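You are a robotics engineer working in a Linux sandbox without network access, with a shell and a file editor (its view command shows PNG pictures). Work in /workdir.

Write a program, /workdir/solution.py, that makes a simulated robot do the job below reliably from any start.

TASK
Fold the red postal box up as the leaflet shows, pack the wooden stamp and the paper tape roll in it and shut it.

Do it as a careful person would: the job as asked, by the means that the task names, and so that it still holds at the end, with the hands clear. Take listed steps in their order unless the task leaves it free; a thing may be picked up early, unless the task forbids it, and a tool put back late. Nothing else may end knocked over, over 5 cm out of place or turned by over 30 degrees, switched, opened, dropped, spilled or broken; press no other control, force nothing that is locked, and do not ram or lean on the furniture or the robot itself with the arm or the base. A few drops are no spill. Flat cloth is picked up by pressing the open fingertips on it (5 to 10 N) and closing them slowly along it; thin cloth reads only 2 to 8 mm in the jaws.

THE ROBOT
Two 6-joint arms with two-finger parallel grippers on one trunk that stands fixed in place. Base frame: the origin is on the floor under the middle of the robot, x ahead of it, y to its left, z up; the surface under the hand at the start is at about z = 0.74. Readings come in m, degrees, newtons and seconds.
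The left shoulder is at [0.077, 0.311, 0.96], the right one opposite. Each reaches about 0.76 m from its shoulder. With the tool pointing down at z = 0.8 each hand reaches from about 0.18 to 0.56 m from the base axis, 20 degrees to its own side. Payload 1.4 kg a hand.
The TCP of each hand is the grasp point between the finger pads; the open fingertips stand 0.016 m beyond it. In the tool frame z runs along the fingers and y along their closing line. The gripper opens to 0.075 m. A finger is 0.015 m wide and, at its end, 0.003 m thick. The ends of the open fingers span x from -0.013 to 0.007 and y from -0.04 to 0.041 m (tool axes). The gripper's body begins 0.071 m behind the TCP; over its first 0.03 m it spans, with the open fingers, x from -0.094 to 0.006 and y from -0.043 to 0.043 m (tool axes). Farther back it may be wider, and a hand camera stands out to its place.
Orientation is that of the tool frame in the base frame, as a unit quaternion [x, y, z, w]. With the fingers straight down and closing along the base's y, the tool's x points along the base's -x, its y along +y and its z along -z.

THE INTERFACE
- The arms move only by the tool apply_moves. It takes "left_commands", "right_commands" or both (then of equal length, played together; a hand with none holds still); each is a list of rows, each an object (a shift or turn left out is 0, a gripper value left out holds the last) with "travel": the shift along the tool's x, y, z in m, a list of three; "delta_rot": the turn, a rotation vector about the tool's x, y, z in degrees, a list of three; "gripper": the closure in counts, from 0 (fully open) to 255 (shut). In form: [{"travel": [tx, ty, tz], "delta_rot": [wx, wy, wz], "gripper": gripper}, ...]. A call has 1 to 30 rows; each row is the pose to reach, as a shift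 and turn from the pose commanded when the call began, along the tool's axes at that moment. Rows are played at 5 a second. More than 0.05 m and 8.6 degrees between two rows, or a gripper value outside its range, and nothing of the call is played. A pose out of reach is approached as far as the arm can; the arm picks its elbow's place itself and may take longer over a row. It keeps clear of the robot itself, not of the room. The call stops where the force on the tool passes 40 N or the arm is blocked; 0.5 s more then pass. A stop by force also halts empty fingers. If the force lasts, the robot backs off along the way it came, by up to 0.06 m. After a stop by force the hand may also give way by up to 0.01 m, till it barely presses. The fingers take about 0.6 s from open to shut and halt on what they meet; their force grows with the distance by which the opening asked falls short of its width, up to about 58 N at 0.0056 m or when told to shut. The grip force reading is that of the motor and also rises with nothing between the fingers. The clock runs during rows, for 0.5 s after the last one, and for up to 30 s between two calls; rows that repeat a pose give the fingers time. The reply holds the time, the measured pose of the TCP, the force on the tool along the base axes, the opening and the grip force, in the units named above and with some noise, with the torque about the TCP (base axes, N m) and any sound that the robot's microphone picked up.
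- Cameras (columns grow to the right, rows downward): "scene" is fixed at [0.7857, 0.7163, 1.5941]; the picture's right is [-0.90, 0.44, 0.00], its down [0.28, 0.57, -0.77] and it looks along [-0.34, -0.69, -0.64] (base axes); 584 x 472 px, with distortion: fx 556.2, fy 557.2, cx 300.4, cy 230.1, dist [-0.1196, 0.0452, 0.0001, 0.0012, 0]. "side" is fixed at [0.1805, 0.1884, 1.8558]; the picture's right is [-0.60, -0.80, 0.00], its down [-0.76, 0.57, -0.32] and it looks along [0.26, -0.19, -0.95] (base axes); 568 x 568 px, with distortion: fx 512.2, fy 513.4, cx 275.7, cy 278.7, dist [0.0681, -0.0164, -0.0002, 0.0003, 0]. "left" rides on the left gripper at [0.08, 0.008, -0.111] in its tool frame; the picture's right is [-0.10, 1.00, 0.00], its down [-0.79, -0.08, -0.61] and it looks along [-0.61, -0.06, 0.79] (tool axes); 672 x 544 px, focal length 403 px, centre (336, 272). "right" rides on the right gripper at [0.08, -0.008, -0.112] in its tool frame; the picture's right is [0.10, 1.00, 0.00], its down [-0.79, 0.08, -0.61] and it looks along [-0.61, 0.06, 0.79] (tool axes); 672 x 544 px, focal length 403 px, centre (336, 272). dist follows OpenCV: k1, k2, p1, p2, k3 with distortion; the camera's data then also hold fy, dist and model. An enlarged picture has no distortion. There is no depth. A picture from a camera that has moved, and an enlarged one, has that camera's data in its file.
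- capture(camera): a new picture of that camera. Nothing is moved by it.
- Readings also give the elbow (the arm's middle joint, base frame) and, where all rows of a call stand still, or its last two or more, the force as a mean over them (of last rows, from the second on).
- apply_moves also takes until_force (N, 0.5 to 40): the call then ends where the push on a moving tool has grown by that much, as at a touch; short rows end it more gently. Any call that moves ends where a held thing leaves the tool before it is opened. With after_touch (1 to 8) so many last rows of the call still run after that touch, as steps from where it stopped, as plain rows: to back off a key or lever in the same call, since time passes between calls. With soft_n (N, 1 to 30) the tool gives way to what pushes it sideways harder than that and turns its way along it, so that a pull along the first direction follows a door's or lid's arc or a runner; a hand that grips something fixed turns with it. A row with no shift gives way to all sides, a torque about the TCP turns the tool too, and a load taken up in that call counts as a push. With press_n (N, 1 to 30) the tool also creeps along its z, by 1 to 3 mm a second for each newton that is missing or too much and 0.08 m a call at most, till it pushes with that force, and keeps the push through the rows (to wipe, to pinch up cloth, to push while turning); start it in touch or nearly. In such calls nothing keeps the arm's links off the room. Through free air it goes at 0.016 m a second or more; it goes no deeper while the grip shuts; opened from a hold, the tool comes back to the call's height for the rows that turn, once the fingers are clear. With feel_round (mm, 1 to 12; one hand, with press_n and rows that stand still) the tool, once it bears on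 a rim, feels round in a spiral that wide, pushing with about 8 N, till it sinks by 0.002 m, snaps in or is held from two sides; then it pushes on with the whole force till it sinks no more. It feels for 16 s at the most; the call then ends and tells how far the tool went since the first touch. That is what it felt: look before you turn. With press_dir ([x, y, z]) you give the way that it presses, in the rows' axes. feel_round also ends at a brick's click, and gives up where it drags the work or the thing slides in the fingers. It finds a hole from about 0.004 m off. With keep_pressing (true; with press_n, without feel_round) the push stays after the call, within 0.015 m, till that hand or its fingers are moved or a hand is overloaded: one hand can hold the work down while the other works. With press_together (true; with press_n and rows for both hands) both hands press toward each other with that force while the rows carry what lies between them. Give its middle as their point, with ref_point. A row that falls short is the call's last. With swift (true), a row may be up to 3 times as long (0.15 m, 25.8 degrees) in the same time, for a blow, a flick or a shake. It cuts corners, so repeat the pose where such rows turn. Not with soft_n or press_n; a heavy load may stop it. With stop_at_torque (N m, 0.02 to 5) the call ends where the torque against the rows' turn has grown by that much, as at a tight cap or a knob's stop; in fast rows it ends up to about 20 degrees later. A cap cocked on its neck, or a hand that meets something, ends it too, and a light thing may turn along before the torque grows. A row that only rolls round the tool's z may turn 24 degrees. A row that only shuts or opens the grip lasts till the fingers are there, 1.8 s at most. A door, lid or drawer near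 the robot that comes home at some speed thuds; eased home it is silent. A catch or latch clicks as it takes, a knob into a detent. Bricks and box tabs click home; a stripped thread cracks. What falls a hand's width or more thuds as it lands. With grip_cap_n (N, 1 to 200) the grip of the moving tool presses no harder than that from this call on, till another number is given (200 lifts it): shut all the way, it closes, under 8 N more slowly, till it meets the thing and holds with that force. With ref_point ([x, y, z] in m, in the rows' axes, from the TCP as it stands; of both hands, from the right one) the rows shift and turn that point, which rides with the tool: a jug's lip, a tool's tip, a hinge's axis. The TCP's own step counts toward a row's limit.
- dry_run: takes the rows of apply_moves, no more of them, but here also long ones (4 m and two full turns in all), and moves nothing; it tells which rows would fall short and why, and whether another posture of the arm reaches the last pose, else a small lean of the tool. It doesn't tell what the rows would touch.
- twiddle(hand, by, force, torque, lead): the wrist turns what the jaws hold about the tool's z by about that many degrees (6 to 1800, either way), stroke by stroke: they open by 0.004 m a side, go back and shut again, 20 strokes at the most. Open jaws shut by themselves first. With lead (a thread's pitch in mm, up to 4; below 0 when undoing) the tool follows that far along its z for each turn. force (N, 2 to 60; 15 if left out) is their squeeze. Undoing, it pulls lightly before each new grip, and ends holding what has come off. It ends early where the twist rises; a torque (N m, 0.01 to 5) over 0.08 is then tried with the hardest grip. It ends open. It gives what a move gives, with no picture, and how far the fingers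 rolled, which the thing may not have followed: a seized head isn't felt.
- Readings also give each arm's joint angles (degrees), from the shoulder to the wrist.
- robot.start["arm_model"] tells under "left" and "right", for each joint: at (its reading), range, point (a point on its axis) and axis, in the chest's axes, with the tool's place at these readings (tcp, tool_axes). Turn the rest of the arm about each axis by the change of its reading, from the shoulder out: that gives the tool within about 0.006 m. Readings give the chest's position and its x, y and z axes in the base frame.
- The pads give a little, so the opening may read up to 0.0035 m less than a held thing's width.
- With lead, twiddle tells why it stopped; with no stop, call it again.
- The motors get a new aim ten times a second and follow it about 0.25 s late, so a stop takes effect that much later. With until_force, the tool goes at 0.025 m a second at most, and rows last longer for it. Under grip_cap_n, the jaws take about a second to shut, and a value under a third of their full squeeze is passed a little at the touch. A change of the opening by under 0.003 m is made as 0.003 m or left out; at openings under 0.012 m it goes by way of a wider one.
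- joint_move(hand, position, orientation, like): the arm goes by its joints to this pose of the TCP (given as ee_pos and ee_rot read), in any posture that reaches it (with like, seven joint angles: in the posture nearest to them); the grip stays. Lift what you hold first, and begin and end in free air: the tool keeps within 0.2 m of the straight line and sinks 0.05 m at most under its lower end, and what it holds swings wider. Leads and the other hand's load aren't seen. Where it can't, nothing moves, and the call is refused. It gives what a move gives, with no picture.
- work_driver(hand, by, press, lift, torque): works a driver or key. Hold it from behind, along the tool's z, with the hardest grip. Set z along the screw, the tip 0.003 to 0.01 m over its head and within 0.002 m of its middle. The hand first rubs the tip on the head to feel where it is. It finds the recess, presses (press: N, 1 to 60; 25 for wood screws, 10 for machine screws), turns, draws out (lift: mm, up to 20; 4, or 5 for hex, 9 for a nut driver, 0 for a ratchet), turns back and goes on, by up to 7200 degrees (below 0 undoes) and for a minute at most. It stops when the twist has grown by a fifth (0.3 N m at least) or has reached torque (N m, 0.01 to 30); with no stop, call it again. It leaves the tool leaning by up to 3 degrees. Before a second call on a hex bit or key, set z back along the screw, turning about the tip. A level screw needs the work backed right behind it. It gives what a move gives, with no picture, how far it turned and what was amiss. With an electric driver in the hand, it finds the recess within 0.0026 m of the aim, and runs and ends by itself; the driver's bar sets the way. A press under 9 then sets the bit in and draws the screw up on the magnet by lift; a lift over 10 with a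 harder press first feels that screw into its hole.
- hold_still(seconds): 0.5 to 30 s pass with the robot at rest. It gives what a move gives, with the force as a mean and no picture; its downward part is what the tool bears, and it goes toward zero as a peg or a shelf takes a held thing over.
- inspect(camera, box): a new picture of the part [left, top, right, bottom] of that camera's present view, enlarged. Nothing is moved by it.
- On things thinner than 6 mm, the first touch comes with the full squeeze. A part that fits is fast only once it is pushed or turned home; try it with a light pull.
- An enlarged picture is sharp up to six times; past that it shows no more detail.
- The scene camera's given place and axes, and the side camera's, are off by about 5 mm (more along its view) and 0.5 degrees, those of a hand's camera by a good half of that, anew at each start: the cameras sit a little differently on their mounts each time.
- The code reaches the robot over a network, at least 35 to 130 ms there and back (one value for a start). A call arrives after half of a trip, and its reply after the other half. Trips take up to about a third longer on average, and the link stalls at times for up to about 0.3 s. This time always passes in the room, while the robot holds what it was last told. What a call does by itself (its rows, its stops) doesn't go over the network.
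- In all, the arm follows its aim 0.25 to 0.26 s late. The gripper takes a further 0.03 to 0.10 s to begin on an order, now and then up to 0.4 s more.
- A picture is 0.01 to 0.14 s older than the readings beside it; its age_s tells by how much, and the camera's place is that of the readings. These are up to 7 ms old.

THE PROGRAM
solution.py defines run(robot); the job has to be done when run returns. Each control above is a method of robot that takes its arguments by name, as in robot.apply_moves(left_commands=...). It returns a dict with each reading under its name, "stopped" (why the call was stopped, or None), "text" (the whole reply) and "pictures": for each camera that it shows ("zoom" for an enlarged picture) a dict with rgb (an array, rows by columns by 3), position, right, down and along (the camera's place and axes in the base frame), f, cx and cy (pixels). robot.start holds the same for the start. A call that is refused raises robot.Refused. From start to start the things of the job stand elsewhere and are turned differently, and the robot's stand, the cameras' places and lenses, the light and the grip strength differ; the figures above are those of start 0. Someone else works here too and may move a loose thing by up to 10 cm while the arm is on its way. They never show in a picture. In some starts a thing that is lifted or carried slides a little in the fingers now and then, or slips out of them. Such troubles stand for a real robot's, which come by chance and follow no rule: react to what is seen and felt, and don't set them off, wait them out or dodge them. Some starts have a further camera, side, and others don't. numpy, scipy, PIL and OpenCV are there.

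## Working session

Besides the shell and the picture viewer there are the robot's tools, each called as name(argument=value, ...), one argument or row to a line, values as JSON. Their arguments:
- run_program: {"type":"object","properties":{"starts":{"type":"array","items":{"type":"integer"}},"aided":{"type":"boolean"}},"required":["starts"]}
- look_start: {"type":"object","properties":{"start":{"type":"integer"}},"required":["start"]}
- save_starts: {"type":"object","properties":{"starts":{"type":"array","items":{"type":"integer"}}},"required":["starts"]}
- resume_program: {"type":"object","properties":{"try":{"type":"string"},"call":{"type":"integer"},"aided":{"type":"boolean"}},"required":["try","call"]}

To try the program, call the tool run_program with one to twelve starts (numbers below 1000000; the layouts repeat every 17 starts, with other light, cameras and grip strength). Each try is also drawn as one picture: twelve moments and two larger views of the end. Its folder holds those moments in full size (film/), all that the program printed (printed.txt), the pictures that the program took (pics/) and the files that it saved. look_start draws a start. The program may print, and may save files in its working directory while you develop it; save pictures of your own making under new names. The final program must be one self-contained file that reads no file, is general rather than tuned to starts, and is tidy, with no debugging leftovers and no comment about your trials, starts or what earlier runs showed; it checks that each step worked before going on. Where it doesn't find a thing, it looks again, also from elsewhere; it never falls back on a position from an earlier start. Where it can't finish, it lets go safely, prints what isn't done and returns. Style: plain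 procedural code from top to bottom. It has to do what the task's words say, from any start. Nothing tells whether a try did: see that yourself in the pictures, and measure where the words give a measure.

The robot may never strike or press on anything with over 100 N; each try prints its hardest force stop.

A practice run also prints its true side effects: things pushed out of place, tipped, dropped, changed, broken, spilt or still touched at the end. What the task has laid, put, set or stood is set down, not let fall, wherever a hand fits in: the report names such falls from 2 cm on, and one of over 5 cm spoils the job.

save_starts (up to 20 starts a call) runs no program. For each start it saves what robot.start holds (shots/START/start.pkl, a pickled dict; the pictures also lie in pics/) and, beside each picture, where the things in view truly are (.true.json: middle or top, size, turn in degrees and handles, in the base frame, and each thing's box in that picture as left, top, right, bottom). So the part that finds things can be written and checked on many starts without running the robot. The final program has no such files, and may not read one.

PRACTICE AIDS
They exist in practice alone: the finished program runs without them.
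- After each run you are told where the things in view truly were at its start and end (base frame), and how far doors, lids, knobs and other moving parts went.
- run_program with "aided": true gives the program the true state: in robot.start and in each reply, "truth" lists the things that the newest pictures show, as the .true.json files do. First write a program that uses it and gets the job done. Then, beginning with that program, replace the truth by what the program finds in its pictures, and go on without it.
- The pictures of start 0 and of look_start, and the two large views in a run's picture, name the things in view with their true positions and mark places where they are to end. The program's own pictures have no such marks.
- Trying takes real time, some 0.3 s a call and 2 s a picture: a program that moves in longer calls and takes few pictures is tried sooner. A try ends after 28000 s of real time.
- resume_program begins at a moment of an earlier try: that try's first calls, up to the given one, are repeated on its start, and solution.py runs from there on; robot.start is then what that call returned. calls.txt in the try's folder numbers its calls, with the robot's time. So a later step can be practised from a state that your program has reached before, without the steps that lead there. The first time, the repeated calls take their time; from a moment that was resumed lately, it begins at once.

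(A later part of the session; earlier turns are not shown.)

```bash
cd /workdir/dev; cat seq.py
```

```text
from ctl import *
import itertools

OTHER = {"left": "right", "right": "left"}
BACK = [-1, 0, 0]


def tag(name, **angles):
    S["tag"] = name
    if S.get("offline"): S["angles"].update({k.replace("_", " "): v for k, v in angles.items()})


def heading(deg):
    return np.array([np.cos(np.radians(deg)), np.sin(np.radians(deg)), 0])


def ramp(force, start=(0, 0, 0), n=4, wait=0):
    return [np.array(start, float) + (np.array(force, float) - start) * max(0, i + 1 - wait) / n for i in range(n + wait)]


def raised(T, mm):
    return pose([0, 0, mm / 1000]) @ T


def press(h, T, force=22):
    move(**{h: [raised(T, 8), T]}, step=0.012, hold=1)
    move(**{h: T}, push={h: ramp([0, 0, -force], n=3)}, hold=3)


def unpress(h, up=70):
    T = goal(h)
    move(**{h: T}, hold=1, push={h: [0, 0, 0]})
    move(**{h: [raised(T, 10), backed(raised(T, 10), up)]})


def side(h):
    """Lift a side by its edge, get a finger under it and fold it well past upright."""
    o, s = OTHER[h], SIGN[h]
    rest = S["angles"].get(h + " side", 0)
    inward, op = [0, -s, 0], 42
    tag(h + " side hold")
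    H = B((0, -s * 20, 2), lean(27, [0, s]), BACK)
    def P(v, z, t):
        return pad((0, s * v, z), lean(t, inward), BACK, inward, op)
    def arc(a, out=0):
        t = np.interp(a, [60, 100, 140], [30, 25, 27])
        r, deep = np.interp(a, [60, 90], [46.8, 32]), np.interp(a, [15, 30, 60, 90], [8, 12, 12, 0])
        c, tt = np.radians(a), np.radians(t)
        return P(out + 81.6 + r * np.cos(c) + 1.4 * np.sin(c) - deep * np.sin(tt), 1.4 + r * np.sin(c) - 1.4 * np.cos(c) - deep * np.cos(tt), t)
    def force(a):
        c, along, across = np.radians(a), np.interp(a, [15, 30, 60], [4, 2.5, 0]), np.interp(a, [15, 30, 90, 135, 150], [2.5, 4.5, 5, 5, 14])
        return [0, -s * (along * np.cos(c) + across * np.sin(c)), across * np.cos(c) - along * np.sin(c)]
    first = max(15, rest - 4)
    start = P(137, 6, 7) if rest < 11 else arc(first, 15)
    reach_in({o: 255, h: counts(op)}, **{o: raised(H, 75), h: raised(start, 64)})
    move(**{o: raised(H, 8), h: start}, hold=1)
    if rest < 11:
        move(**{o: H, h: P(136, 0, 7)}, hold=4, push={o: ramp([0, 0, -22]), h: ramp([0, 0, -6])})
        tag(h + " side lift")
        move(**{o: H, h: P(128, 0, 7)}, step=0.002, hold=4,
             push={o: ramp([0, s * 7, -22], [0, 0, -22], wait=4), h: ramp([0, -s * 15, -6], [0, 0, -6], wait=4)})
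        log(where(o), where(h))
        edge = [P(81.6 + 46.8 * np.cos(a), 46.8 * np.sin(a), 7) for a in np.radians([10, 20, 30, 40, 48, 54, 54, 54])]
        forces = [[0, -s * f, z] for f, z in ((15, 3), (15, 3), (14, 2), (12, 1), (9, 1), (7, 1), (5, 0), (3, 0), (0, 0))]
        move(**{h: edge + [P(135, 42, 12)]}, step=0.03, push={h: forces}, hold=1)
        log(tline(), where(h))
        move(**{o: H, h: [P(144, 16, 30), P(138, 5, 30)]}, step=0.015, push={o: [0, 0, -22]}, hold=1)
    else:
        move(**{o: H}, hold=4, push={o: ramp([0, 0, -22])})
    move(**{o: H, h: arc(first)}, step=0.004, hold=2,
         push={o: ramp([0, s * 3, -22], [0, 0, -22], wait=3), h: ramp([0, -s * 4, 0.5], wait=3, n=3)})
    log(tline(), where(h))
    tag(h + " side fold")
    angles = np.linspace(first, 150, int((150 - first) / 5) + 1)
    move(**{h: [arc(a) for a in angles]}, push={h: [force(a) for a in angles]}, step=0.03, ang=8)
    log(tline(), where(h))
    call("hold_still", seconds=14)
    log(tline(), where(h))
    move(**{h: [arc(a) for a in range(140, 74, -13)] + [P(115, 75, 20)]}, step=0.03, ang=8)
    tag(h + " side off", **{h + "_side": 88})
    unpress(o)


def on_panel(name, angles, tip, z, x):
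    """Tool pose that rides on a panel; tip (mm), z and x are given as the panel lay in the flat blank."""
    return S["box"] @ panel_poses(angles)[name] @ tool(np.array([*tip, 1.4][:3]) / 1000, [*z, 0][:3], [*x, 0][:3])


def reaches(h, T, margin=4):
    q, miss = solve(h, T, SEED)
    lo, hi = ARM[h]["range"].T
    m = np.radians(margin)
    return miss < 1e-4 and np.all((q > lo + m) & (q < hi - m)) and q[2] > 0.3


def backed(T, mm):
    return T @ pose([0, 0, -mm / 1000])


def wall_pose(h, u=20, angle=80):
    s = SIGN[h]
    return on_panel(h + " side", {h + " side": angle}, (u, s * 103), (0, -s), (-1, 0))


def finger_skin():
    """Points on one finger (m, tool frame), its pad in the plane y = 0."""
    pts = []
    for d in np.arange(0, 70, 1.5):
        far, thick = np.interp(d, [0, 26, 44, 69], [-6, -30, -46, -94]), np.interp(d, [0, 26, 44, 69], [2.2, 6.5, 15, 27])
        pts += [(x, y, 16 - d) for x in np.linspace(far, 6.5, 8 + int(d / 3)) for y in (0, thick)]
    return np.array(pts) / 1000


SKIN = finger_skin()


def touching(name, angles, T, opening=0, fingers=(1, -1), face=-1):
    """T, shifted along the panel's normal till the fingers just touch its outer (-1) or inner (1) face."""
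    P = S["box"] @ panel_poses(angles)[name]
    pts = apply(inv(P) @ T, np.vstack([(SKIN + [0, opening / 2000, 0]) * [1, k, 1] for k in fingers]))
    depth = -face * (pts[inside(PANELS[name][3], pts[:, :2]), 2] - HALF)
    return pose(face * P[:3, 2] * (depth.max() + HALF)) @ T


def spot(name, angles, flat):
    """Place (mm, box frame) of a point given as it lay in the flat blank."""
    return apply(panel_poses(angles)[name], np.array([*flat, 1.4][:3]) / 1000) * 1000


def ear(h, end):
    o, s = OTHER[h], SIGN[h]
    e = -1 if end == "front" else 1
    name = f"{h} {end} ear"
    tag(name)
    H = B((54, -s * 25, 2), lean(27, [-10, s * 25]), -heading(s * 5))
    def at(a, clear=0):
        angles = {h + " side": 88, name: a}
        ahead = np.array([-e * np.sin(np.radians(a)), -s * np.cos(np.radians(a)), 0])
        p = spot(name, angles, (e * 108, s * np.interp(a, [20, 90], [93, 112])))
        T = touching(name, angles, B(p, lean(22, ahead), -heading(s * 52)))
        return pose(-S["box"][:3, :3] @ ahead * clear / 1000) @ T
    first = S["angles"].get(name, 0) - 12
    reach_in({o: 255, h: 255}, **{o: raised(H, 75), h: raised(at(first, 14), 55)})
    move(**{o: raised(H, 8), h: at(first, 10)}, hold=1)
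    move(**{o: H}, hold=4, push={o: ramp([0, 0, -18])})
    move(**{h: [at(a) for a in np.arange(160, first, -7)[::-1]]}, hold=12)
    log(tline(), where(h))
    move(**{h: [at(a) for a in range(140, 79, -12)] + [at(80, 3), raised(at(80, 3), 40)]})
    tag(name + " off", **{name: 86})
    unpress(o)
    log(tline())


def pitched(T, angle, hinge, slide=0):
    """T carried along as the box is tipped about a line across it at u = hinge (mm), nose down for angle > 0."""
    o, R = np.array([hinge / 1000, 0, HALF]), turn([0, -1, 0], angle)
    return S["box"] @ pose(o - R @ o + [slide / 1000, 0, 0], R) @ inv(S["box"]) @ T


def side_grips(u, pitch, angle=88):
    p = np.radians(pitch)
    return {h: on_panel(h + " side", {h + " side": angle}, (u, SIGN[h] * 102), (np.sin(p), -SIGN[h] * np.cos(p)), (-1, 0)) for h in HANDS}


def take_sides(G):
    reach_in({h: counts(40) for h in HANDS}, **{h: raised(G[h], 55) for h in HANDS})
    move(**G, hold=2)
    move(**G, grips={h: 255 for h in HANDS}, hold=4)
    log(tline(), where("left"), where("right"))


def leave_sides():
    G = {h: goal(h) for h in HANDS}
    move(**G, grips={h: counts(30) for h in HANDS}, hold=3)
    move(**{h: raised(G[h], 55) for h in HANDS})


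def tip_front(top=68, slide=52, u=36, pitch=-5):
    tag("tip front")
    G = side_grips(u, pitch)
    take_sides(G)
    for a0, a1 in ((0, 30), (30, top)):
        angles = np.linspace(a0, a1, 7)[1:]
        move(**{h: [pitched(G[h], a, -69.2, slide * (a / top) ** 2) for a in angles] for h in HANDS}, push={h: [0, 0, -2.5] for h in HANDS}, hold=3)
        log(tline(), where("left"), where("right"))
    move(**{h: [pitched(G[h], a, -69.2, slide * (a / top) ** 2) for a in np.linspace(top, 0, 12)] for h in HANDS}, hold=2)
    tag("tip front off", front=31)
    leave_sides()
    log(tline())


def lag(h, push=None):
    return (tip_of(goal(h)) - tip_of(hand(h, push))) @ S["box"][:3, :3] * 1000


def follow(h, rows, chunk=3, gain=0.12, limit=3):
    """Push along rows of (pose, force, opening), a few at a time, harder where the tool trails; the path goes along if the held box creeps."""
    extra = np.zeros(3)
    for i in range(0, len(rows), chunk):
        poses, forces, openings = zip(*rows[i:i + chunk])
        move(**{h: [crept(OTHER[h]) @ T for T in poses]}, push={h: np.array(forces) + extra}, grips={h: [counts(op) for op in openings]}, step=0.05, ang=12)
        extra = np.clip(extra + gain * lag(h), -limit, limit)
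        log(tline(), where(h), extra.round(1), on_card(h))


def pin(o, T, force):
    """Press the box down with this hand, and note where its fingertip stands."""
    move(**{o: T}, hold=4, push={o: ramp(force)})
    S["pinned"] = tip_of(hand(o))


def crept(o):
    """How far the box has crept since this hand pinned it."""
    return pose((tip_of(hand(o)) - S["pinned"]) * [1, 1, 0])


def on_card(h):
    if S.get("offline"): return ""
    T = hand(h); op = S["r"][h + "_opening"]
    pts = apply(inv(true_box() @ panel_poses(true_angles())["inner"]) @ T, [[0, k * op / 2, 0.016] for k in (1, -1)])
    p = pts[np.argmin(np.abs(pts[:, 2]))] * 1000
    return f"r={-p[0] - 123.8:.0f} n={p[2]:.1f}"


def skin(T, opening=0):
    """Points on both fingers of a tool at T, in the box's frame."""
    return apply(inv(S["box"]) @ T, np.vstack([(SKIN + [0, opening / 2000, 0]) * [1, k, 1] for k in (1, -1)]))


def bent_to(name, angles, T):
    """Angle to which fingers at T, on the panel's outer face, have folded it."""
    parent, origin, axis, outline = PANELS[name]
    pts = apply(inv(panel_poses(angles)[parent]), skin(T)) - origin
    out = np.cross([0, 0, 1], axis)
    r = np.hypot(pts @ out, pts[:, 2])
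    flat = origin + np.outer(r, out) + np.outer(pts @ axis, axis)
    on = inside(outline, flat[:, :2]) & (r > 0.006)
    return np.degrees(np.arctan2(pts[on, 2], pts[on] @ out) + HALF / r[on]).max() if on.any() else 0.0


def steer(h, name, at, tangent, a, top, force, lead=16, most=12):
    """Push a panel round its crease, aiming only a little ahead of where the finger has got to."""
    extra = np.zeros(3)
    trail = []
    box, pinned = S["box"], tip_of(hand(OTHER[h]))
    for _ in range(int((top - a) / lead * 2) + 5):
        aim = min(a + lead, top)
        push = force * tangent((a + aim) / 2)
        move(**{h: [at((a + aim) / 2), at(aim)]}, push={h: push + extra}, step=0.05, ang=12)
        S["box"] = pose((tip_of(hand(OTHER[h])) - pinned) * [1, 1, 0]) @ box
        a = aim if S.get("offline") else max(a - 10, bent_to(name, {}, hand(h, push)))
        behind, t = lag(h, push), tangent(a)
        force = np.clip(force + 0.2 * behind @ t, 1, most)
        extra = np.clip(extra + 0.15 * (behind - t * (behind @ t)), -3, 3)
        trail.append(f"{a:.0f}/{force:.1f}:" + f"{ang(name.replace(' ', ' lid ').replace('flap', 'lid flap')):.0f}")
        if a > top - 5:
            break
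    log(*trail, where(h), tline(), S['box'][:2, 3] - box[:2, 3])
    return a


def roll_over(h):
    """Raise the front wall, roll the inner wall over the ears and down, and press its tabs into the slots."""
    o, s = OTHER[h], SIGN[h]
    front, top, inner = (S["angles"].get(n, 0) for n in ("front", "top", "inner"))
    tag("front up")
    H = B((42, -s * 36, 2), lean(20, [0, s]), -heading(s * 10))
    def tip(a, b, c):
        slope = a + b + c
        tilt = np.interp(slope, [30, 60, 90, 185, 215], [0, 15, 20, 14, 0])
        inward = np.radians(max(slope, 99 - tilt))
        edge = spot("inner", dict(front=a, top=b, inner=c), (-170, s * 42, 0))
        return edge + 14 * np.array([np.cos(inward), 0, -np.sin(inward)]) + [np.interp(slope, [130, 180], [-2.2, 0]), 0, 1.5], tilt
    def at(a, b, c, op):
        p, tilt = tip(a, b, c)
        R = turn([0, -1, 0], tilt) @ frame(lean(14, [0, -s]), [0, s, 0])
        return pad(p, R[:, 2], R[:, 0], [-1, 0, 0], op)
    def across(slope):
        return np.array([np.sin(np.radians(slope)), 0, np.cos(np.radians(slope))])
    start = pose(S["box"][:3, :3] @ (across(max(90, front + top + inner)) * -0.009)) @ at(front, top, inner, 0)
    reach_in({o: 255, h: 255}, **{o: raised(H, 75), h: raised(start, 55)})
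    move(**{o: raised(H, 8), h: start}, hold=1)
    pin(o, H, [0, 0, -22])
    follow(h, [(at(a, top + 4, inner + 3, 0), 3 * across(a + (top + inner) / 2), 0) for a in np.linspace(front, 90, 10)], chunk=5)
    tag("front over", front=90)
    inner = max(inner, 10)
    tops = np.linspace(min(top + 12, 80), 86, 9)
    follow(h, [(at(90, b, inner, op), 5 * across(90 + b + inner) + [0.8, 0, 0], op) for b, op in zip(tops, np.linspace(12, 100, 9).clip(0, 72))])
    tag("front down", top=90)
    follow(h, [(at(90, 88, inner + 2, op), 6 * across(180 + inner) + [f, 0, 0], op)
               for f, op in zip((1, 1, 2, 3, 4), np.linspace(66, tip(90, 88, inner)[0][0] + 73, 5))], chunk=5)
    rows = []
    for c in np.linspace(inner + 8, 80, 9):
        op = tip(90, 90, c)[0][0] + 72
        rows.append((at(90, 90, c, op), [3.5, 0, -1 - 7.5 * np.cos(np.radians(c))], op))
    follow(h, rows)
    tag("front bite", inner=90)
    E = crept(o) @ at(90, 90, 90, 9.5)
    move(**{h: E}, grips={h: 255}, push={h: [3, 0, -1]}, hold=5)
    log(tline(), where(h))
    need(0.008 < S["r"][h + "_opening"] < 0.016, "the inner wall is not in the jaws")
    tag("front click")
    move(**{h: E}, push={h: [1, 0, 0]}, grips={h: 255}, hold=3, grip_cap_n=10)
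    T = crept(o) @ B((-64, -s * 62, 50), lean(27, [-8, s * 26]), -heading(-s * 10))
    unpress(o, 70)
    move(**{o: [pose(S["box"][:3, :3] @ [0.06, -s * 0.025, 0.03]) @ T, raised(T, 25), raised(T, 6)]}, hold=1)
    for f in (10, 20, 30):
        move(**{o: T}, push={o: [0, 0, -f]}, hold=5)
        log(f, tline(), S["heard"], where(o))
    move(**{h: goal(h)}, grips={h: counts(28)}, hold=4, grip_cap_n=200)
    unpress(o, 40)
    move(**{h: raised(goal(h), 80)}, hold=1)


def carry(to):
    tag("carry")
    G = side_grips(10, 8)
    take_sides(G)
    D = to @ inv(S["box"])
    move(**{h: D @ G[h] for h in HANDS}, step=0.012, ang=3, hold=3)
    S["box"] = to
    log(tline(), where("left"), where("right"))
    leave_sides()


def back_ear(h):
    o, s = OTHER[h], SIGN[h]
    name = h + " back ear"
    tag(name)
    H = B((-25, -s * 33, 2), lean(18, [0, s]), -heading(-s * 5))
    def at(a, clear=0):
        angles = {h + " side": 89, name: a}
        ahead = np.array([-np.sin(np.radians(a)), -s * np.cos(np.radians(a)), 0])
        p = spot(name, angles, (104, s * 108))
        T = touching(name, angles, B(p, lean(14, [0.6, -s]), -heading(s * 10)))
        return pose(-S["box"][:3, :3] @ ahead * clear / 1000) @ T
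    first = S["angles"].get(name, 0) - 10
    reach_in({o: 255, h: 255}, **{o: raised(H, 75), h: raised(at(first, 14), 45)})
    move(**{o: raised(H, 8), h: at(first, 10)}, hold=1)
    move(**{o: H}, hold=4, push={o: ramp([0, 0, -18])})
    move(**{h: [at(a) for a in np.arange(160, first, -7)[::-1]]}, hold=12)
    log(tline(), where(h))
    move(**{h: [at(a) for a in range(140, 79, -12)] + [at(78, 3), raised(at(78, 3), 40)]})
    tag(name + " off", **{name: 86})
    unpress(o)
    log(tline())


def tip_back(top=72, slide=-65):
    tag("tip back")
    G = side_grips(42, 42)
    take_sides(G)
    def at(h, a):
        return pitched(G[h], -a, 69.2, slide * (a / top) ** 2)
    move(**{h: [at(h, a) for a in np.linspace(0, top, 13)[1:]] for h in HANDS}, push={h: [0, 0, -2] for h in HANDS}, hold=12)
    log(tline(), where("left"), where("right"))
    move(**{h: [at(h, a) for a in np.linspace(top, 0, 12)] for h in HANDS}, hold=2)
    tag("tip back off", back=35)
    leave_sides()
    log(tline())


def lid_holder(o, u, rise):
    """Pose of a fingertip on the lid when the lid and back wall are raised by so many degrees."""
    s = SIGN[o]
    p = spot("lid", dict(back=rise), (u, s * 22, 2.8))
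    return B(p - [0, 0, 0.8], lean(27, [0.65, -s]), -heading(s * (50 if u > 190 else -5)))


def lid_panel(h, name, rise, top, rest=0):
    """Fold the flap or a wing: the other hand presses the lid down over this hand's finger, which then swings the panel over."""
    o, s = OTHER[h], SIGN[h]
    tag(name)
    is_flap = name == "flap"
    def edge(a):
        return (np.interp(a, [40, 90], [274, 281]), s * np.interp(a, [40, 90, 130], [62.7, 60.6, 55]), 0) if is_flap else (185, s * 116, 0)
    hold_at = 198 if is_flap else 185
    def at(a, back=0, out=0):
        angles = {"back": back, name: a}
        if is_flap:
            R = frame(lean(np.interp(a, [0, 90, 150], [52, 50, 40]), [0.35, -s]), BACK)
        else:
            R = frame(lean(np.interp(a, [20, 60, 100, 140], [48, 34, 27, 29]), [0.3, -s]), BACK)
        deep = np.interp(a, [40, 70, 120, 160], [22, 20, 13, 10] if is_flap else [21, 17, 14, 10])
        upper = np.sign(R[2, 1]) * (2.2 + deep / 6)
        c = spot(name, angles, edge(a)) - R @ [6.5, upper, 16 - deep]
        T = in_box(pose(c / 1000, R))
        if a > 100:
            T = touching(name, angles, T)
        return pose(S["box"][:3, :3] @ [0, s * out / 1000, 0]) @ T
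    def tangent(a):
        c = np.radians(a)
        return np.array([-np.sin(c), 0, np.cos(c)]) if is_flap else np.array([0, -s * np.sin(c), np.cos(c)])
    first, low = (44, 9) if is_flap else (32, 15)
    first = max(first, rest - 18)
    wedge = at(first)
    wedge = raised(wedge, max(0, 3.5 - 1000 * skin(wedge)[:, 2].min()))
    aside = pose(S["box"][:3, :3] @ [0, s * 0.035, 0.004]) @ wedge
    reach_in({o: 255, h: 255}, **{o: raised(lid_holder(o, hold_at, rise), 45), h: pose(S["box"][:3, :3] @ [0, s * 0.03, 0.06]) @ aside})
    move(**{o: [raised(lid_holder(o, hold_at, rise), 5)] + [lid_holder(o, hold_at, b) for b in np.linspace(rise, low, 5)], h: [aside] * 6}, hold=1)
    move(**{h: wedge}, step=0.01, hold=2)
    log(tline(), where(o), where(h))
    tag(name + " fold", back=0)
    move(**{o: lid_holder(o, hold_at, 0), h: wedge}, step=0.008, hold=3, push={o: [0, s * 2.5, -3], h: ramp([0, -s * 2.5, 2])})
    move(**{o: lid_holder(o, hold_at, 0), h: wedge}, push={o: ramp([1 + 2 * is_flap, s * 2, -20], [0, s * 2.5, -3]), h: ramp(4 * tangent(first) + [0, -s * 2, 0], [0, -s * 2.5, 2])}, hold=4)
    log(tline(), where(o), where(h))
    steer(h, name, at, tangent, first, top, 7 if is_flap else 5.5)
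    call("hold_still", seconds=3 if is_flap else 8)
    log(tline(), where(h))
    out = 55 if is_flap else 74
    move(**{h: [at(a) for a in range(top - 10, out, -14)] + [backed(at(out), 50)]})
    tag(name + " off", **{name: 90})
    move(**{o: goal(o)}, push={o: [0, 0, 0]}, hold=1)
    move(**{o: [lid_holder(o, hold_at, b) for b in np.linspace(0, rise + 8, 6)] + [raised(lid_holder(o, hold_at, rise + 8), 50)]})
    log(tline())


def shut(rise, h="left", flap=68):
    """One finger hooks the lid and lays it over; its mate then tucks the flap in, with the other hand as a stop behind the box."""
    o, s = OTHER[h], SIGN[h]
    tag("shut up")
    v = 40
    H = B((-66, -s * 66, 50), lean(27, [0.25, s]), heading(s * 145))
    def creases(a):
        lid = np.interp(a, [25, 100, 180], [0, 10, 90])
        return dict(back=a - lid, lid=lid)
    def fork(p, tilt, side, op):
        R = turn([0, -1, 0], tilt) @ frame(lean(side, [0, -s]), [0, s, 0])
        return pad(p - 6.5 * R[:, 0], R[:, 2], R[:, 0], [-1, 0, 0], op)
    def hook(a, op=74):
        tilt, side = np.interp(a, [25, 60, 100, 155], [2, -3, -6, 2]), np.interp(a, [60, 120, 155], [46, 36, 28])
        if a < 96:
            deep = np.interp(a, [25, 60], [16, 24])
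            return fork(spot("lid", creases(a), (245, s * np.interp(a, [25, 96], [22, v]), 0)) + deep * np.array([np.sin(np.radians(tilt)), -s * 0.5, -1]), tilt, side, op)
        return fork(spot("lid", creases(a), (np.interp(a, [96, 155], [221, 208]), s * (v - 12), 0)), tilt, side, op)
    def tangent(a):
        c = np.radians(a)
        return np.array([-np.sin(c), 0, np.cos(c)])
    def tuck(a, f):
        on_lid, on_flap = spot("lid", creases(a), (208, s * (v - 12), 0)), spot("flap", dict(creases(a), flap=f), (269, s * (v - 12), 0))
        d = on_lid - on_flap
        return fork(on_lid, np.degrees(np.arctan2(d[2], d[0])), 28, np.linalg.norm(d)), counts(np.linalg.norm(d))
    start = pose(S["box"][:3, :3] @ [0.012, 0, 0]) @ hook(rise)
    reach_in({o: 255, h: counts(74)}, **{o: raised(H, 50), h: raised(start, 75)})
    move(**{o: raised(H, 6), h: start}, hold=1)
    move(**{o: H}, hold=4, push={o: ramp([1, 0, -12])})
    log(tline(), where(o), where(h))
    for a0, a1 in ((rise, 60), (60, 100), (100, 130), (130, 156)):
        A = np.linspace(a0, a1, 9)[1:]
        tag(f"shut {a1}", **creases(a1))
        move(**{h: [hook(a) for a in A]}, push={h: [1.5 * tangent(a) for a in A]}, hold=1)
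        log(a1, tline(), where(h), where(o)); need(a1 > 100 or not ang('back wall') < 45)
    tag("shut stop")
    unpress(o, 30)
    log(tline(), where(h))
    R = turn([0, 1, 0], 8) @ frame(lean(42, [0, s]), [0, -s, 0])
    stop = B((86, s * 50, 5), R[:, 2], R[:, 0])
    def shifted(T, *mm):
        return pose(S["box"][:3, :3] @ np.array(mm) / 1000) @ T
    move(**{o: [shifted(goal(o), 0, -s * 90, 10), shifted(stop, 18, -s * 200, 60), shifted(stop, 18, -s * 60, 15), shifted(stop, 12, 0, 10), raised(stop, 5)]}, step=0.03)
    move(**{o: stop}, push={o: ramp([0, 0, -12])}, hold=4)
    log(tline(), where(h), where(o))
    tag("shut tuck")
    def fork_to(rows, force, hold=2):
        rows = [tuck(a, f) for a, f in rows]
        move(**{h: [T for T, _ in rows]}, grips={h: [g for _, g in rows]}, push={h: force}, hold=hold)
        log(force, tline(), where(h), lag(h, np.array(force, float)).round(1))
    fork_to([(157, f) for f in np.linspace(flap - 14, flap + 10, 4)], [1, 0, -1.5])
    fork_to([(157, f) for f in np.linspace(flap + 10, 104, 4)], [3, 0, -1.5])
    tag("shut in", flap=99, **creases(166))
    fork_to([(a, 104 - (a - 157) / 2) for a in np.linspace(157, 167, 5)], [3, 0, -3])
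    for down in (4.5, 6, 7.5):
        if lag(h)[2] > -0.5:
            break
        fork_to([(167, 99)], [3, 0, -down])
    tag("shut down", flap=85, **creases(180))
    T, closure = tuck(167, 99)
    parts = np.linspace(0, 1, 7)[1:]
    move(**{h: [blend(T, hook(168), t) for t in parts]}, grips={h: closure + (counts(74) - closure) * np.minimum(1, parts + 0.15)}, push={h: ramp([0.5, 0, -3.5], [3, 0, -4], 6)}, hold=2)
    log(tline(), where(h), where(o))
    move(**{h: [hook(a) for a in np.linspace(168, 181, 6)]}, push={h: ramp([0, 0, -12], [0, 0, -4], 6)}, hold=10)
    log(tline(), where(h), where(o))
    unpress(h, 150)
    unpress(o, 100)
    log(tline())


def place(x, y, yaw=0):
    return pose([x, y, TABLE], turn([0, 0, 1], yaw))


def outward(h, p):
    return unit((np.asarray(p, float) - ARM[h]["point"][0]) * [1, 1, 0])


def drag(to):
    """Slide the flat blank to this place, held lightly by its side edges between the two hands."""
    tag("drag")
    D = to @ inv(S["box"])
    G = {}
    for h, s in SIGN.items():
        for u, ahead in itertools.product((35, 10, 55), (0, 12, 24, -10)):
            G[h] = B((u, s * 130.6, 0.5), lean(np.hypot(ahead, 17), [ahead, -s * 17]), BACK)
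            if all(reaches(h, T, 8) and off_bench(h, solve(h, T, SEED)[0]) > 0.03 for T in (G[h], raised(G[h], 50), D @ G[h])):
                break
    def wide(h, out, up):
        return pose(S["box"][:3, :3] @ [0, SIGN[h] * out / 1000, up / 1000]) @ G[h]
    def squeeze(*forces):
        return {h: [[0, -SIGN[h] * inward, -down] for inward, down in forces] for h in HANDS}
    reach_in({h: 255 for h in HANDS}, **{h: wide(h, 9, 50) for h in HANDS})
    move(**{h: wide(h, 9, 5) for h in HANDS}, hold=1)
    move(**{h: wide(h, 8, 0) for h in HANDS}, push=squeeze((0, 1.5), (0, 3)), hold=2)
    move(**G, step=0.003, push=squeeze((1, 3), (2, 3), (3, 3), (4, 3), (5, 3), (6, 2.5), (6, 2), (6, 1)), hold=7)
    log(tline(), where("left"), where("right"))
    box, ends = S["box"], {h: D @ G[h] for h in HANDS}
    parts = np.linspace(0, 1, max(steps_between(G[h], ends[h], 0.01, 2.5) for h in HANDS) + 1)[1:]
    path = [blend(box, to, t) @ inv(box) for t in parts]
    move(**{h: [T @ G[h] for T in path] for h in HANDS}, push={h: [box[:3, :3].T @ T[:3, :3] @ box[:3, :3] @ [0, -SIGN[h] * 6, -1] for T in path] for h in HANDS}, hold=3)
    S["box"], G = to, ends
    log(tline(), where("left"), where("right"))
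    move(**G, push=squeeze((4, 0), (2, 0), (0, 0)), hold=2)
    move(**{h: [wide(h, 8, 4), wide(h, 12, 50)] for h in HANDS})


def yaw_of(T):
    return np.degrees(np.arctan2(T[1, 0], T[0, 0]))


def shift_thing(h, at, grips, to, over):
    """Take a thing that lies at this place with the jaws along one of these level directions, and set it down at another."""
    tag("take")
    out = outward(h, at)
    options = [(t + abs(np.degrees(np.arcsin(np.clip(y @ out, -1, 1)))) * 0.15 + width * 0.5, t, np.cross(y, [0, 0, 1]) * np.sign(np.cross(y, [0, 0, 1]) @ out), width)
               for y, width in grips for t in (0, 12, 24, 36)]
    for _, t, ahead, width in sorted(options, key=lambda o: o[0]):
        turned = outward(h, to)
        G = tool(np.r_[at[:2], TABLE + 0.005] + (0.01 * np.tan(np.radians(t)) - 0.003) * ahead, lean(t, ahead), -ahead)
        P = tool(np.r_[to[:2], to[2] + 0.005] + (0.01 * np.tan(np.radians(t)) - 0.003) * turned, lean(t, turned), -turned)
        if all(reaches(h, T) for T in (G, raised(G, 70), P, raised(P, 70))):
            break
    else:
        raise Failed("out of reach")
    swing(**{h: raised(G, 70), OTHER[h]: park_pose(OTHER[h])}, grips={h: 0})
    picture(h)
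    move(**{h: G}, hold=2)
    grip(h, 255, 20)
    log(t, width, where(h), S["r"][h + "_grip_force"])
    held = S["r"][h + "_opening"] * 1000
    need(abs(held - width) < 7, "grip")
    tag("set down")
    S["holding"] = True
    high = raised(P, over)
    move(**{h: [raised(G, 12), raised(blend(G, P, 0.15), 12), blend(raised(G, over), high, 0.3), high]}, hold=1)
    move(**{h: [raised(P, 8), P]}, step=0.012, hold=1)
    move(**{h: P}, push={h: [0, 0, -2.5]}, hold=2)
    S["holding"] = False
    log(where(h))
    grip(h, counts(min(75, width + 16)), 200)
    move(**{h: raised(P, 80)})
```

```bash
cd /workdir; cat lg.sh ll.sh last.sh; cat dev/off.py | head -170; cat e13.py
```

```text
#!/bin/bash
# lg.sh run pattern [width]
for d in /workdir/runs/$1_*; do echo "== ${d##*/}"; grep -E "$2" $d/log.txt | sed 's/  */ /g; s/\[ /[/g; s/ \]/]/g' | cut -c1-${3:-200}; done
#!/bin/bash
d=$(ls -d /workdir/runs/* | tail -1); echo $d; cat $d/log.txt | sed 's/  */ /g; s/\[ /[/g; s/ \]/]/g' | cut -c1-${1:-300}
#!/bin/bash
# last.sh cols width [pattern]
d=$(ls -d /workdir/runs/* | tail -1); echo $d; cat $d/log.txt
python3 /workdir/sheet.py /workdir/pics/a.png ${1:-3} ${2:-450} $(ls $d/pics/*${3:-zoom}.png)
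"""Offline kinematic check of the sequence: reach, joint limits, clearances, drawings."""
import json, glob, pickle, sys
import rig, ctl
from ctl import *
from scipy.spatial import cKDTree, ConvexHull

def prism(prof, y0, y1):
    return np.array([(x, y, z) for (x, z), a, b in zip(prof, y0, y1) for y in (a, b)], float)

def cyl(a, b, r):
    a, b = np.array(a, float), np.array(b, float)
    d = unit(b - a); e = unit(np.cross(d, [0.3, 0.5, 0.81])); f = np.cross(d, e)
    return np.array([p + r * (np.cos(t) * e + np.sin(t) * f) for p in (a, b) for t in np.arange(10) * np.pi / 5])

def cuboid(lo, hi):
    return np.array([(x, y, z) for x in (lo[0], hi[0]) for y in (lo[1], hi[1]) for z in (lo[2], hi[2])], float)

def surface(V, d):
    H = ConvexHull(V); out = []
    for s in H.simplices:
        a, b, c = V[s]; n = int(max(np.linalg.norm(b - a), np.linalg.norm(c - a), np.linalg.norm(c - b)) / d) + 1
        out += [a + (b - a) * i / n + (c - a) * j / n for i in range(n + 1) for j in range(n + 1 - i)]
    out = np.array(out); _, k = np.unique((out / d * 1.5).round(), axis=0, return_index=True)
    return np.vstack([out[k], V])

FINGER = [prism([(6.5, 16), (-6, 16), (-30, -10), (6.5, -10)], [0] * 4, [2.2, 2.2, 6.5, 6.5]),
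          prism([(6.5, -10), (-30, -10), (-46, -28), (6.5, -28)], [0] * 4, [6.5, 6.5, 15, 15]),
          prism([(6.5, -28), (-46, -28), (-94, -53), (-94, -62), (6.5, -62)], [0] * 5, [15, 15, 27, 27, 27])]
BODY = [cuboid((-94, -43, -86), (6, 43, -62)), cyl((-44, 0, -86), (-44, 0, -166), 29), cuboid((-15, -6, -124), (90, 6, -112)), cuboid((76, -20, -135), (108, 20, -104))]
FS, BS = np.vstack([surface(V, 4) for V in FINGER]), np.vstack([surface(V, 7) for V in BODY])

def hand_parts(T, grip):
    o = 37.5 * (1 - grip / 255)
    return [apply(T, (V * [1, s, 1] + [0, s * o, 0]) / 1000) for V in FINGER for s in (1, -1)] + [apply(T, V / 1000) for V in BODY]

def hand_points(T, grip):
    o = 37.5 * (1 - grip / 255)
    return apply(T, np.vstack([FS + [0, o, 0], FS * [1, -1, 1] - [0, o, 0]]) / 1000), apply(T, BS / 1000)

def links(h, q):
    F, p, a = forward(h, q)
    s = np.sign((p[4] - p[3]) @ a[4])
    return [(p[1], p[2], 0.04), (p[2], p[3], 0.037), (p[3], p[4] + s * a[4] * 0.01, 0.036), (p[4] - s * a[4] * 0.06, p[4] + s * a[4] * 0.04, 0.034)]

def link_spheres(h, q):
    return np.array([[*(a + (b - a) * t), r] for a, b, r in links(h, q) for t in np.linspace(0, 1, int(np.linalg.norm(b - a) / 0.015) + 2)])

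def gap(qs, grips):
    P = {h: np.vstack(hand_points(forward(h, qs[h])[0], grips[h]))[::2] for h in HANDS}
    L = {h: link_spheres(h, qs[h]) for h in HANDS}
    t = {h: cKDTree(P[h]) for h in HANDS}
    d = t['left'].query(P['right'][::2])[0].min()
    for h, o in (HANDS, HANDS[::-1]): d = min(d, (t[h].query(L[o][:, :3])[0] - L[o][:, 3]).min())
    a, b = L['left'], L['right']
    return min(d, (np.linalg.norm(a[:, None, :3] - b[None, :, :3], axis=2) - a[:, None, 3] - b[None, :, 3]).min())

def bench_gap(P, r=0):
    lo, hi = np.array([-0.16, -0.42, 0.79]), np.array([0.16, 0.42, 0.85])
    d = np.maximum(lo - P, P - hi)
    return (np.where(d.max(1) > 0, np.linalg.norm(np.maximum(d, 0), axis=1), d.max(1)) - r).min()

def panel_gaps(P, angles):
    out = {}
    for n, T in panel_poses(angles).items():
        L = apply(inv(S['box'] @ T), P); poly = PANELS[n][3]
        lo, hi = np.r_[poly.min(0), 0], np.r_[poly.max(0), 2 * HALF]
        L = L[(np.maximum(lo - L, L - hi).max(1) < 0.02)]
        if not len(L): continue
        a, b = poly, np.roll(poly, -1, 0)
        t = np.clip(((L[:, None, :2] - a) * (b - a)).sum(2) / ((b - a) ** 2).sum(1), 0, 1)
        e = np.linalg.norm(L[:, None, :2] - a - t[..., None] * (b - a), axis=2).min(1)
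        ins = inside(poly, L[:, :2])
        dz = np.abs(L[:, 2] - HALF) - HALF
        d = np.where(ins, dz, np.hypot(e, np.maximum(dz, 0)))
        up, dn = ins & (L[:, 2] > HALF) & (L[:, 2] < 0.006), ins & (L[:, 2] < HALF) & (L[:, 2] > -0.003)
        out[n] = d.min()
    return out

REC = []

def offline_drive(paths, grips=None, lead=1.0, push={}, at={}, **kw):
    n = max(len(p) for p in paths.values())
    for i in range(n):
        for h, p in paths.items():
            q = S['aim'][h] = p[min(i, len(p) - 1)]
            f = np.asarray(push.get(h, np.zeros(3)), float) @ S['box'][:3, :3].T
            f = f[min(i, len(f) - 1)] if f.ndim == 2 else f
            S['sent'][h] = q + yield_to(h, q, f, at.get(h, TIP))
        for h, g in (grips or {}).items(): S['grip'][h] = int(g[min(i, len(g) - 1)] if np.ndim(g) else g)
        REC.append(dict(tag=S.get('tag'), call=S['n'], q=dict(S['aim']), sent=dict(S['sent']), grip=dict(S['grip']), box=S['box'].copy(), angles=dict(S.get('angles', {})), last=i == n - 1))
    S['n'] += 1
    return {}

def start(n, box=None):
    st = pickle.load(open(f'/workdir/shots/{n}/start.pkl', 'rb')); load_arms(st)
    th = {}
    for f in glob.glob(f'/workdir/shots/{n}/pics/*.true.json'):
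        for t in json.load(open(f))['things']: th[t['name']] = t
    S.clear(); REC.clear()
    S.update(r=dict(st, truth=list(th.values())), n=0, grip={h: 0 for h in HANDS}, offline=True, adrift=False, heard='', misses=[], angles={}, aim={h: SEED for h in HANDS})
    setup(); S['box'] = true_box() if box is None else pose([box[0], box[1], TABLE], turn([0, 0, 1], box[2]))
    S['aim'] = {h: solve(h, park_pose(h), SEED)[0] for h in HANDS}; S['sent'] = dict(S['aim'])

def patch(*mods):
    for m in (ctl, rig) + mods:
        m.drive = offline_drive
        m.log = lambda *a: S['misses'].append((S.get('tag'), a[2] if isinstance(a[1], str) else a[1])) if a and a[0] == 'MISS' else None
        m.hand = lambda h, push=None: ctl.goal(h); m.joints = lambda h: S['aim'][h]
        m.call = m.shot = m.picture = lambda *a, **k: {}
        m.need = lambda *a: None; m.where = lambda h: ''; m.snap = lambda: None

def report(panels=False, every=2):
    tags = {}
    for k, r in enumerate(REC):
        if k % every and not r['last']: continue
        t = tags.setdefault(r['tag'], dict(arm=9, sent=9, bench=9, table=9, lim=(99, ''), rows=0, pan={}))
        t['rows'] += every
        t['arm'] = min(t['arm'], gap(r['q'], r['grip'])); t['sent'] = min(t['sent'], gap(r['sent'], r['grip']))
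        for h in HANDS:
            lo, hi = ARM[h]['range'].T
            for q in (r['q'][h], r['sent'][h]):
                m = np.degrees(np.minimum(q - lo, hi - q)) - [0, 0, 15, 0, 0, 0]
                t['lim'] = min(t['lim'], (m.min(), f'{h[0]}{m.argmin() + 1}'))
                f, b = hand_points(forward(h, q)[0], r['grip'][h]); L = link_spheres(h, q)
                t['bench'] = min(t['bench'], bench_gap(np.vstack([f, b])), bench_gap(L[6:, :3], L[6:, 3]))
            f, b = hand_points(forward(h, r['q'][h])[0], r['grip'][h]); L = link_spheres(h, r['q'][h])
            t['table'] = min(t['table'], b[:, 2].min() - TABLE, (L[:, 2] - L[:, 3]).min() - TABLE)
            if panels:
                S['box'] = r['box']
                for n, d in panel_gaps(np.vstack([f, b]), r['angles']).items():
                    key = h[0] + ':' + n; t['pan'][key] = min(t['pan'].get(key, 9), d)
    for tag, t in tags.items():
        t['miss'] = max([m for g, m in S['misses'] if g == tag], default=0)
    return tags

def line(t):
    return f"miss {t['miss']*1000:3.0f} lim {t['lim'][0]:3.0f}{t['lim'][1]} arm {t['arm']*1000:3.0f}/{t['sent']*1000:3.0f} bench {t['bench']*1000:3.0f} table {t['table']*1000:3.0f} " + ' '.join(f'{k}={v*1000:.0f}' for k, v in t['pan'].items() if v < 0.005)

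def render(r, az, el, size=400, span=0.5, centre=(20, 0, 70)):
    d = np.array([np.cos(np.radians(el)) * np.cos(np.radians(az)), np.cos(np.radians(el)) * np.sin(np.radians(az)), np.sin(np.radians(el))])
    rt = np.array([-np.sin(np.radians(az)), np.cos(np.radians(az)), 0]); up = np.cross(d, rt)
    M = np.array([rt, -up, d]) @ r['box'][:3, :3].T; c = apply(r['box'], np.array(centre) / 1000)
    im = np.full((size, size, 3), 235, np.uint8); zb = np.full((size, size), -9.0)
    solids = [(cuboid((0, -0.42, 0.79), (0.16, 0.42, 0.85)), (90, 90, 90))]
    for n, T in panel_poses(r['angles']).items():
        solids.append((apply(r['box'] @ T, [(*p, z) for p in PANELS[n][3] for z in (0, 2 * HALF)]), (70, 70, 230)))
    for h, col in (('left', (200, 150, 90)), ('right', (100, 190, 100))):
        solids += [(V, col) for V in hand_parts(forward(h, r['q'][h])[0], r['grip'][h])] + [(cyl(a, b, rad), col) for a, b, rad in links(h, r['q'][h])]
    Y, X = np.mgrid[:size, :size]
    for V, col in solids:
        C = (V - c) @ M.T; H = ConvexHull(C)
        for s, e in zip(H.simplices, H.equations):
            if e[2] < 1e-3: continue
            p = C[s, :2] / span * size + size / 2
            x0, y0 = np.clip(p.min(0).astype(int), 0, size); x1, y1 = np.clip(p.max(0).astype(int) + 2, 0, size)
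            if x1 <= x0 or y1 <= y0: continue
            m = np.zeros((y1 - y0, x1 - x0), np.uint8); cv2.fillConvexPoly(m, ((p - [x0, y0]) * 8).astype(np.int32), 1, 8, 3)
            z = np.clip(-(e[0] * (X[y0:y1, x0:x1] - size / 2) * span / size + e[1] * (Y[y0:y1, x0:x1] - size / 2) * span / size + e[3]) / e[2], C[s, 2].min(), C[s, 2].max())
            m = (m > 0) & (z > zb[y0:y1, x0:x1]); zb[y0:y1, x0:x1][m] = z[m]
            im[y0:y1, x0:x1][m] = np.array(col) * (0.55 + 0.45 * (e[:3] @ unit([0.4, -0.6, 0.7])))
    cv2.putText(im, f"{r['tag']} {r['call']}", (3, 14), 0, 0.45, (0, 0, 0), 1)
    return im

def sheet(recs, views, cols, **kw):
    ims = [render(r, *v, **kw) for r in recs for v in views]
    ims += [ims[0] * 0] * (-len(ims) % cols)
    cv2.imwrite('/workdir/pics/a.png', np.vstack([np.hstack(ims[i:i + cols]) for i in range(0, len(ims), cols)]))
from chk import *
from seq import *
import sys
cals=pickle.load(open('cals.pkl','rb'))
def lk(): seq.tag('look'); seq.stand_off({h:look_pose(h) for h in HANDS})
FX,LX=float(sys.argv[1]),0.335
steps={'side':(FX,lambda:(seq.side('right'),lk(),seq.side('left'))),'ear':(FX,lambda:(seq.ear('right','front'),lk(),seq.ear('left','front'))),'tipf':(FX,seq.tip_front),'roll':(FX,lambda:(S['angles'].update(front=30),seq.roll_over('right'))),
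 'bear':(LX,lambda:(seq.back_ear('right'),lk(),seq.back_ear('left'))),'tipb':(LX,seq.tip_back),'flap':(LX,lambda:seq.lid_panel('right','flap',26,122)),'wing':(LX,lambda:(seq.lid_panel('right','right wing',26,156),lk(),seq.lid_panel('left','left wing',26,156))),'shut':(0.345,lambda:seq.shut(25))}
def ev(name,cs=None):
    x,f=steps[name]; tot={}
    for c in cs or cals:
        start(0,(x,0,0)); S['cal']=c; lk(); REC.clear(); f(); lk()
        for k,t in report(False,every=3).items():
            if k not in tot: tot[k]=t
            for q in ('arm','sent','bench','table','lim'): tot[k][q]=min(tot[k][q],t[q])
            tot[k]['miss']=max(tot[k]['miss'],t['miss'])
    for k,t in tot.items():
        if t['miss'] or t['sent']<0.025 or t['bench']<0.02 or t['lim'][0]<3: print(f'{name:5} {k:22}',line(t),flush=True)
if __name__=='__main__':
    for n in sys.argv[2:] or steps: ev(n)
```

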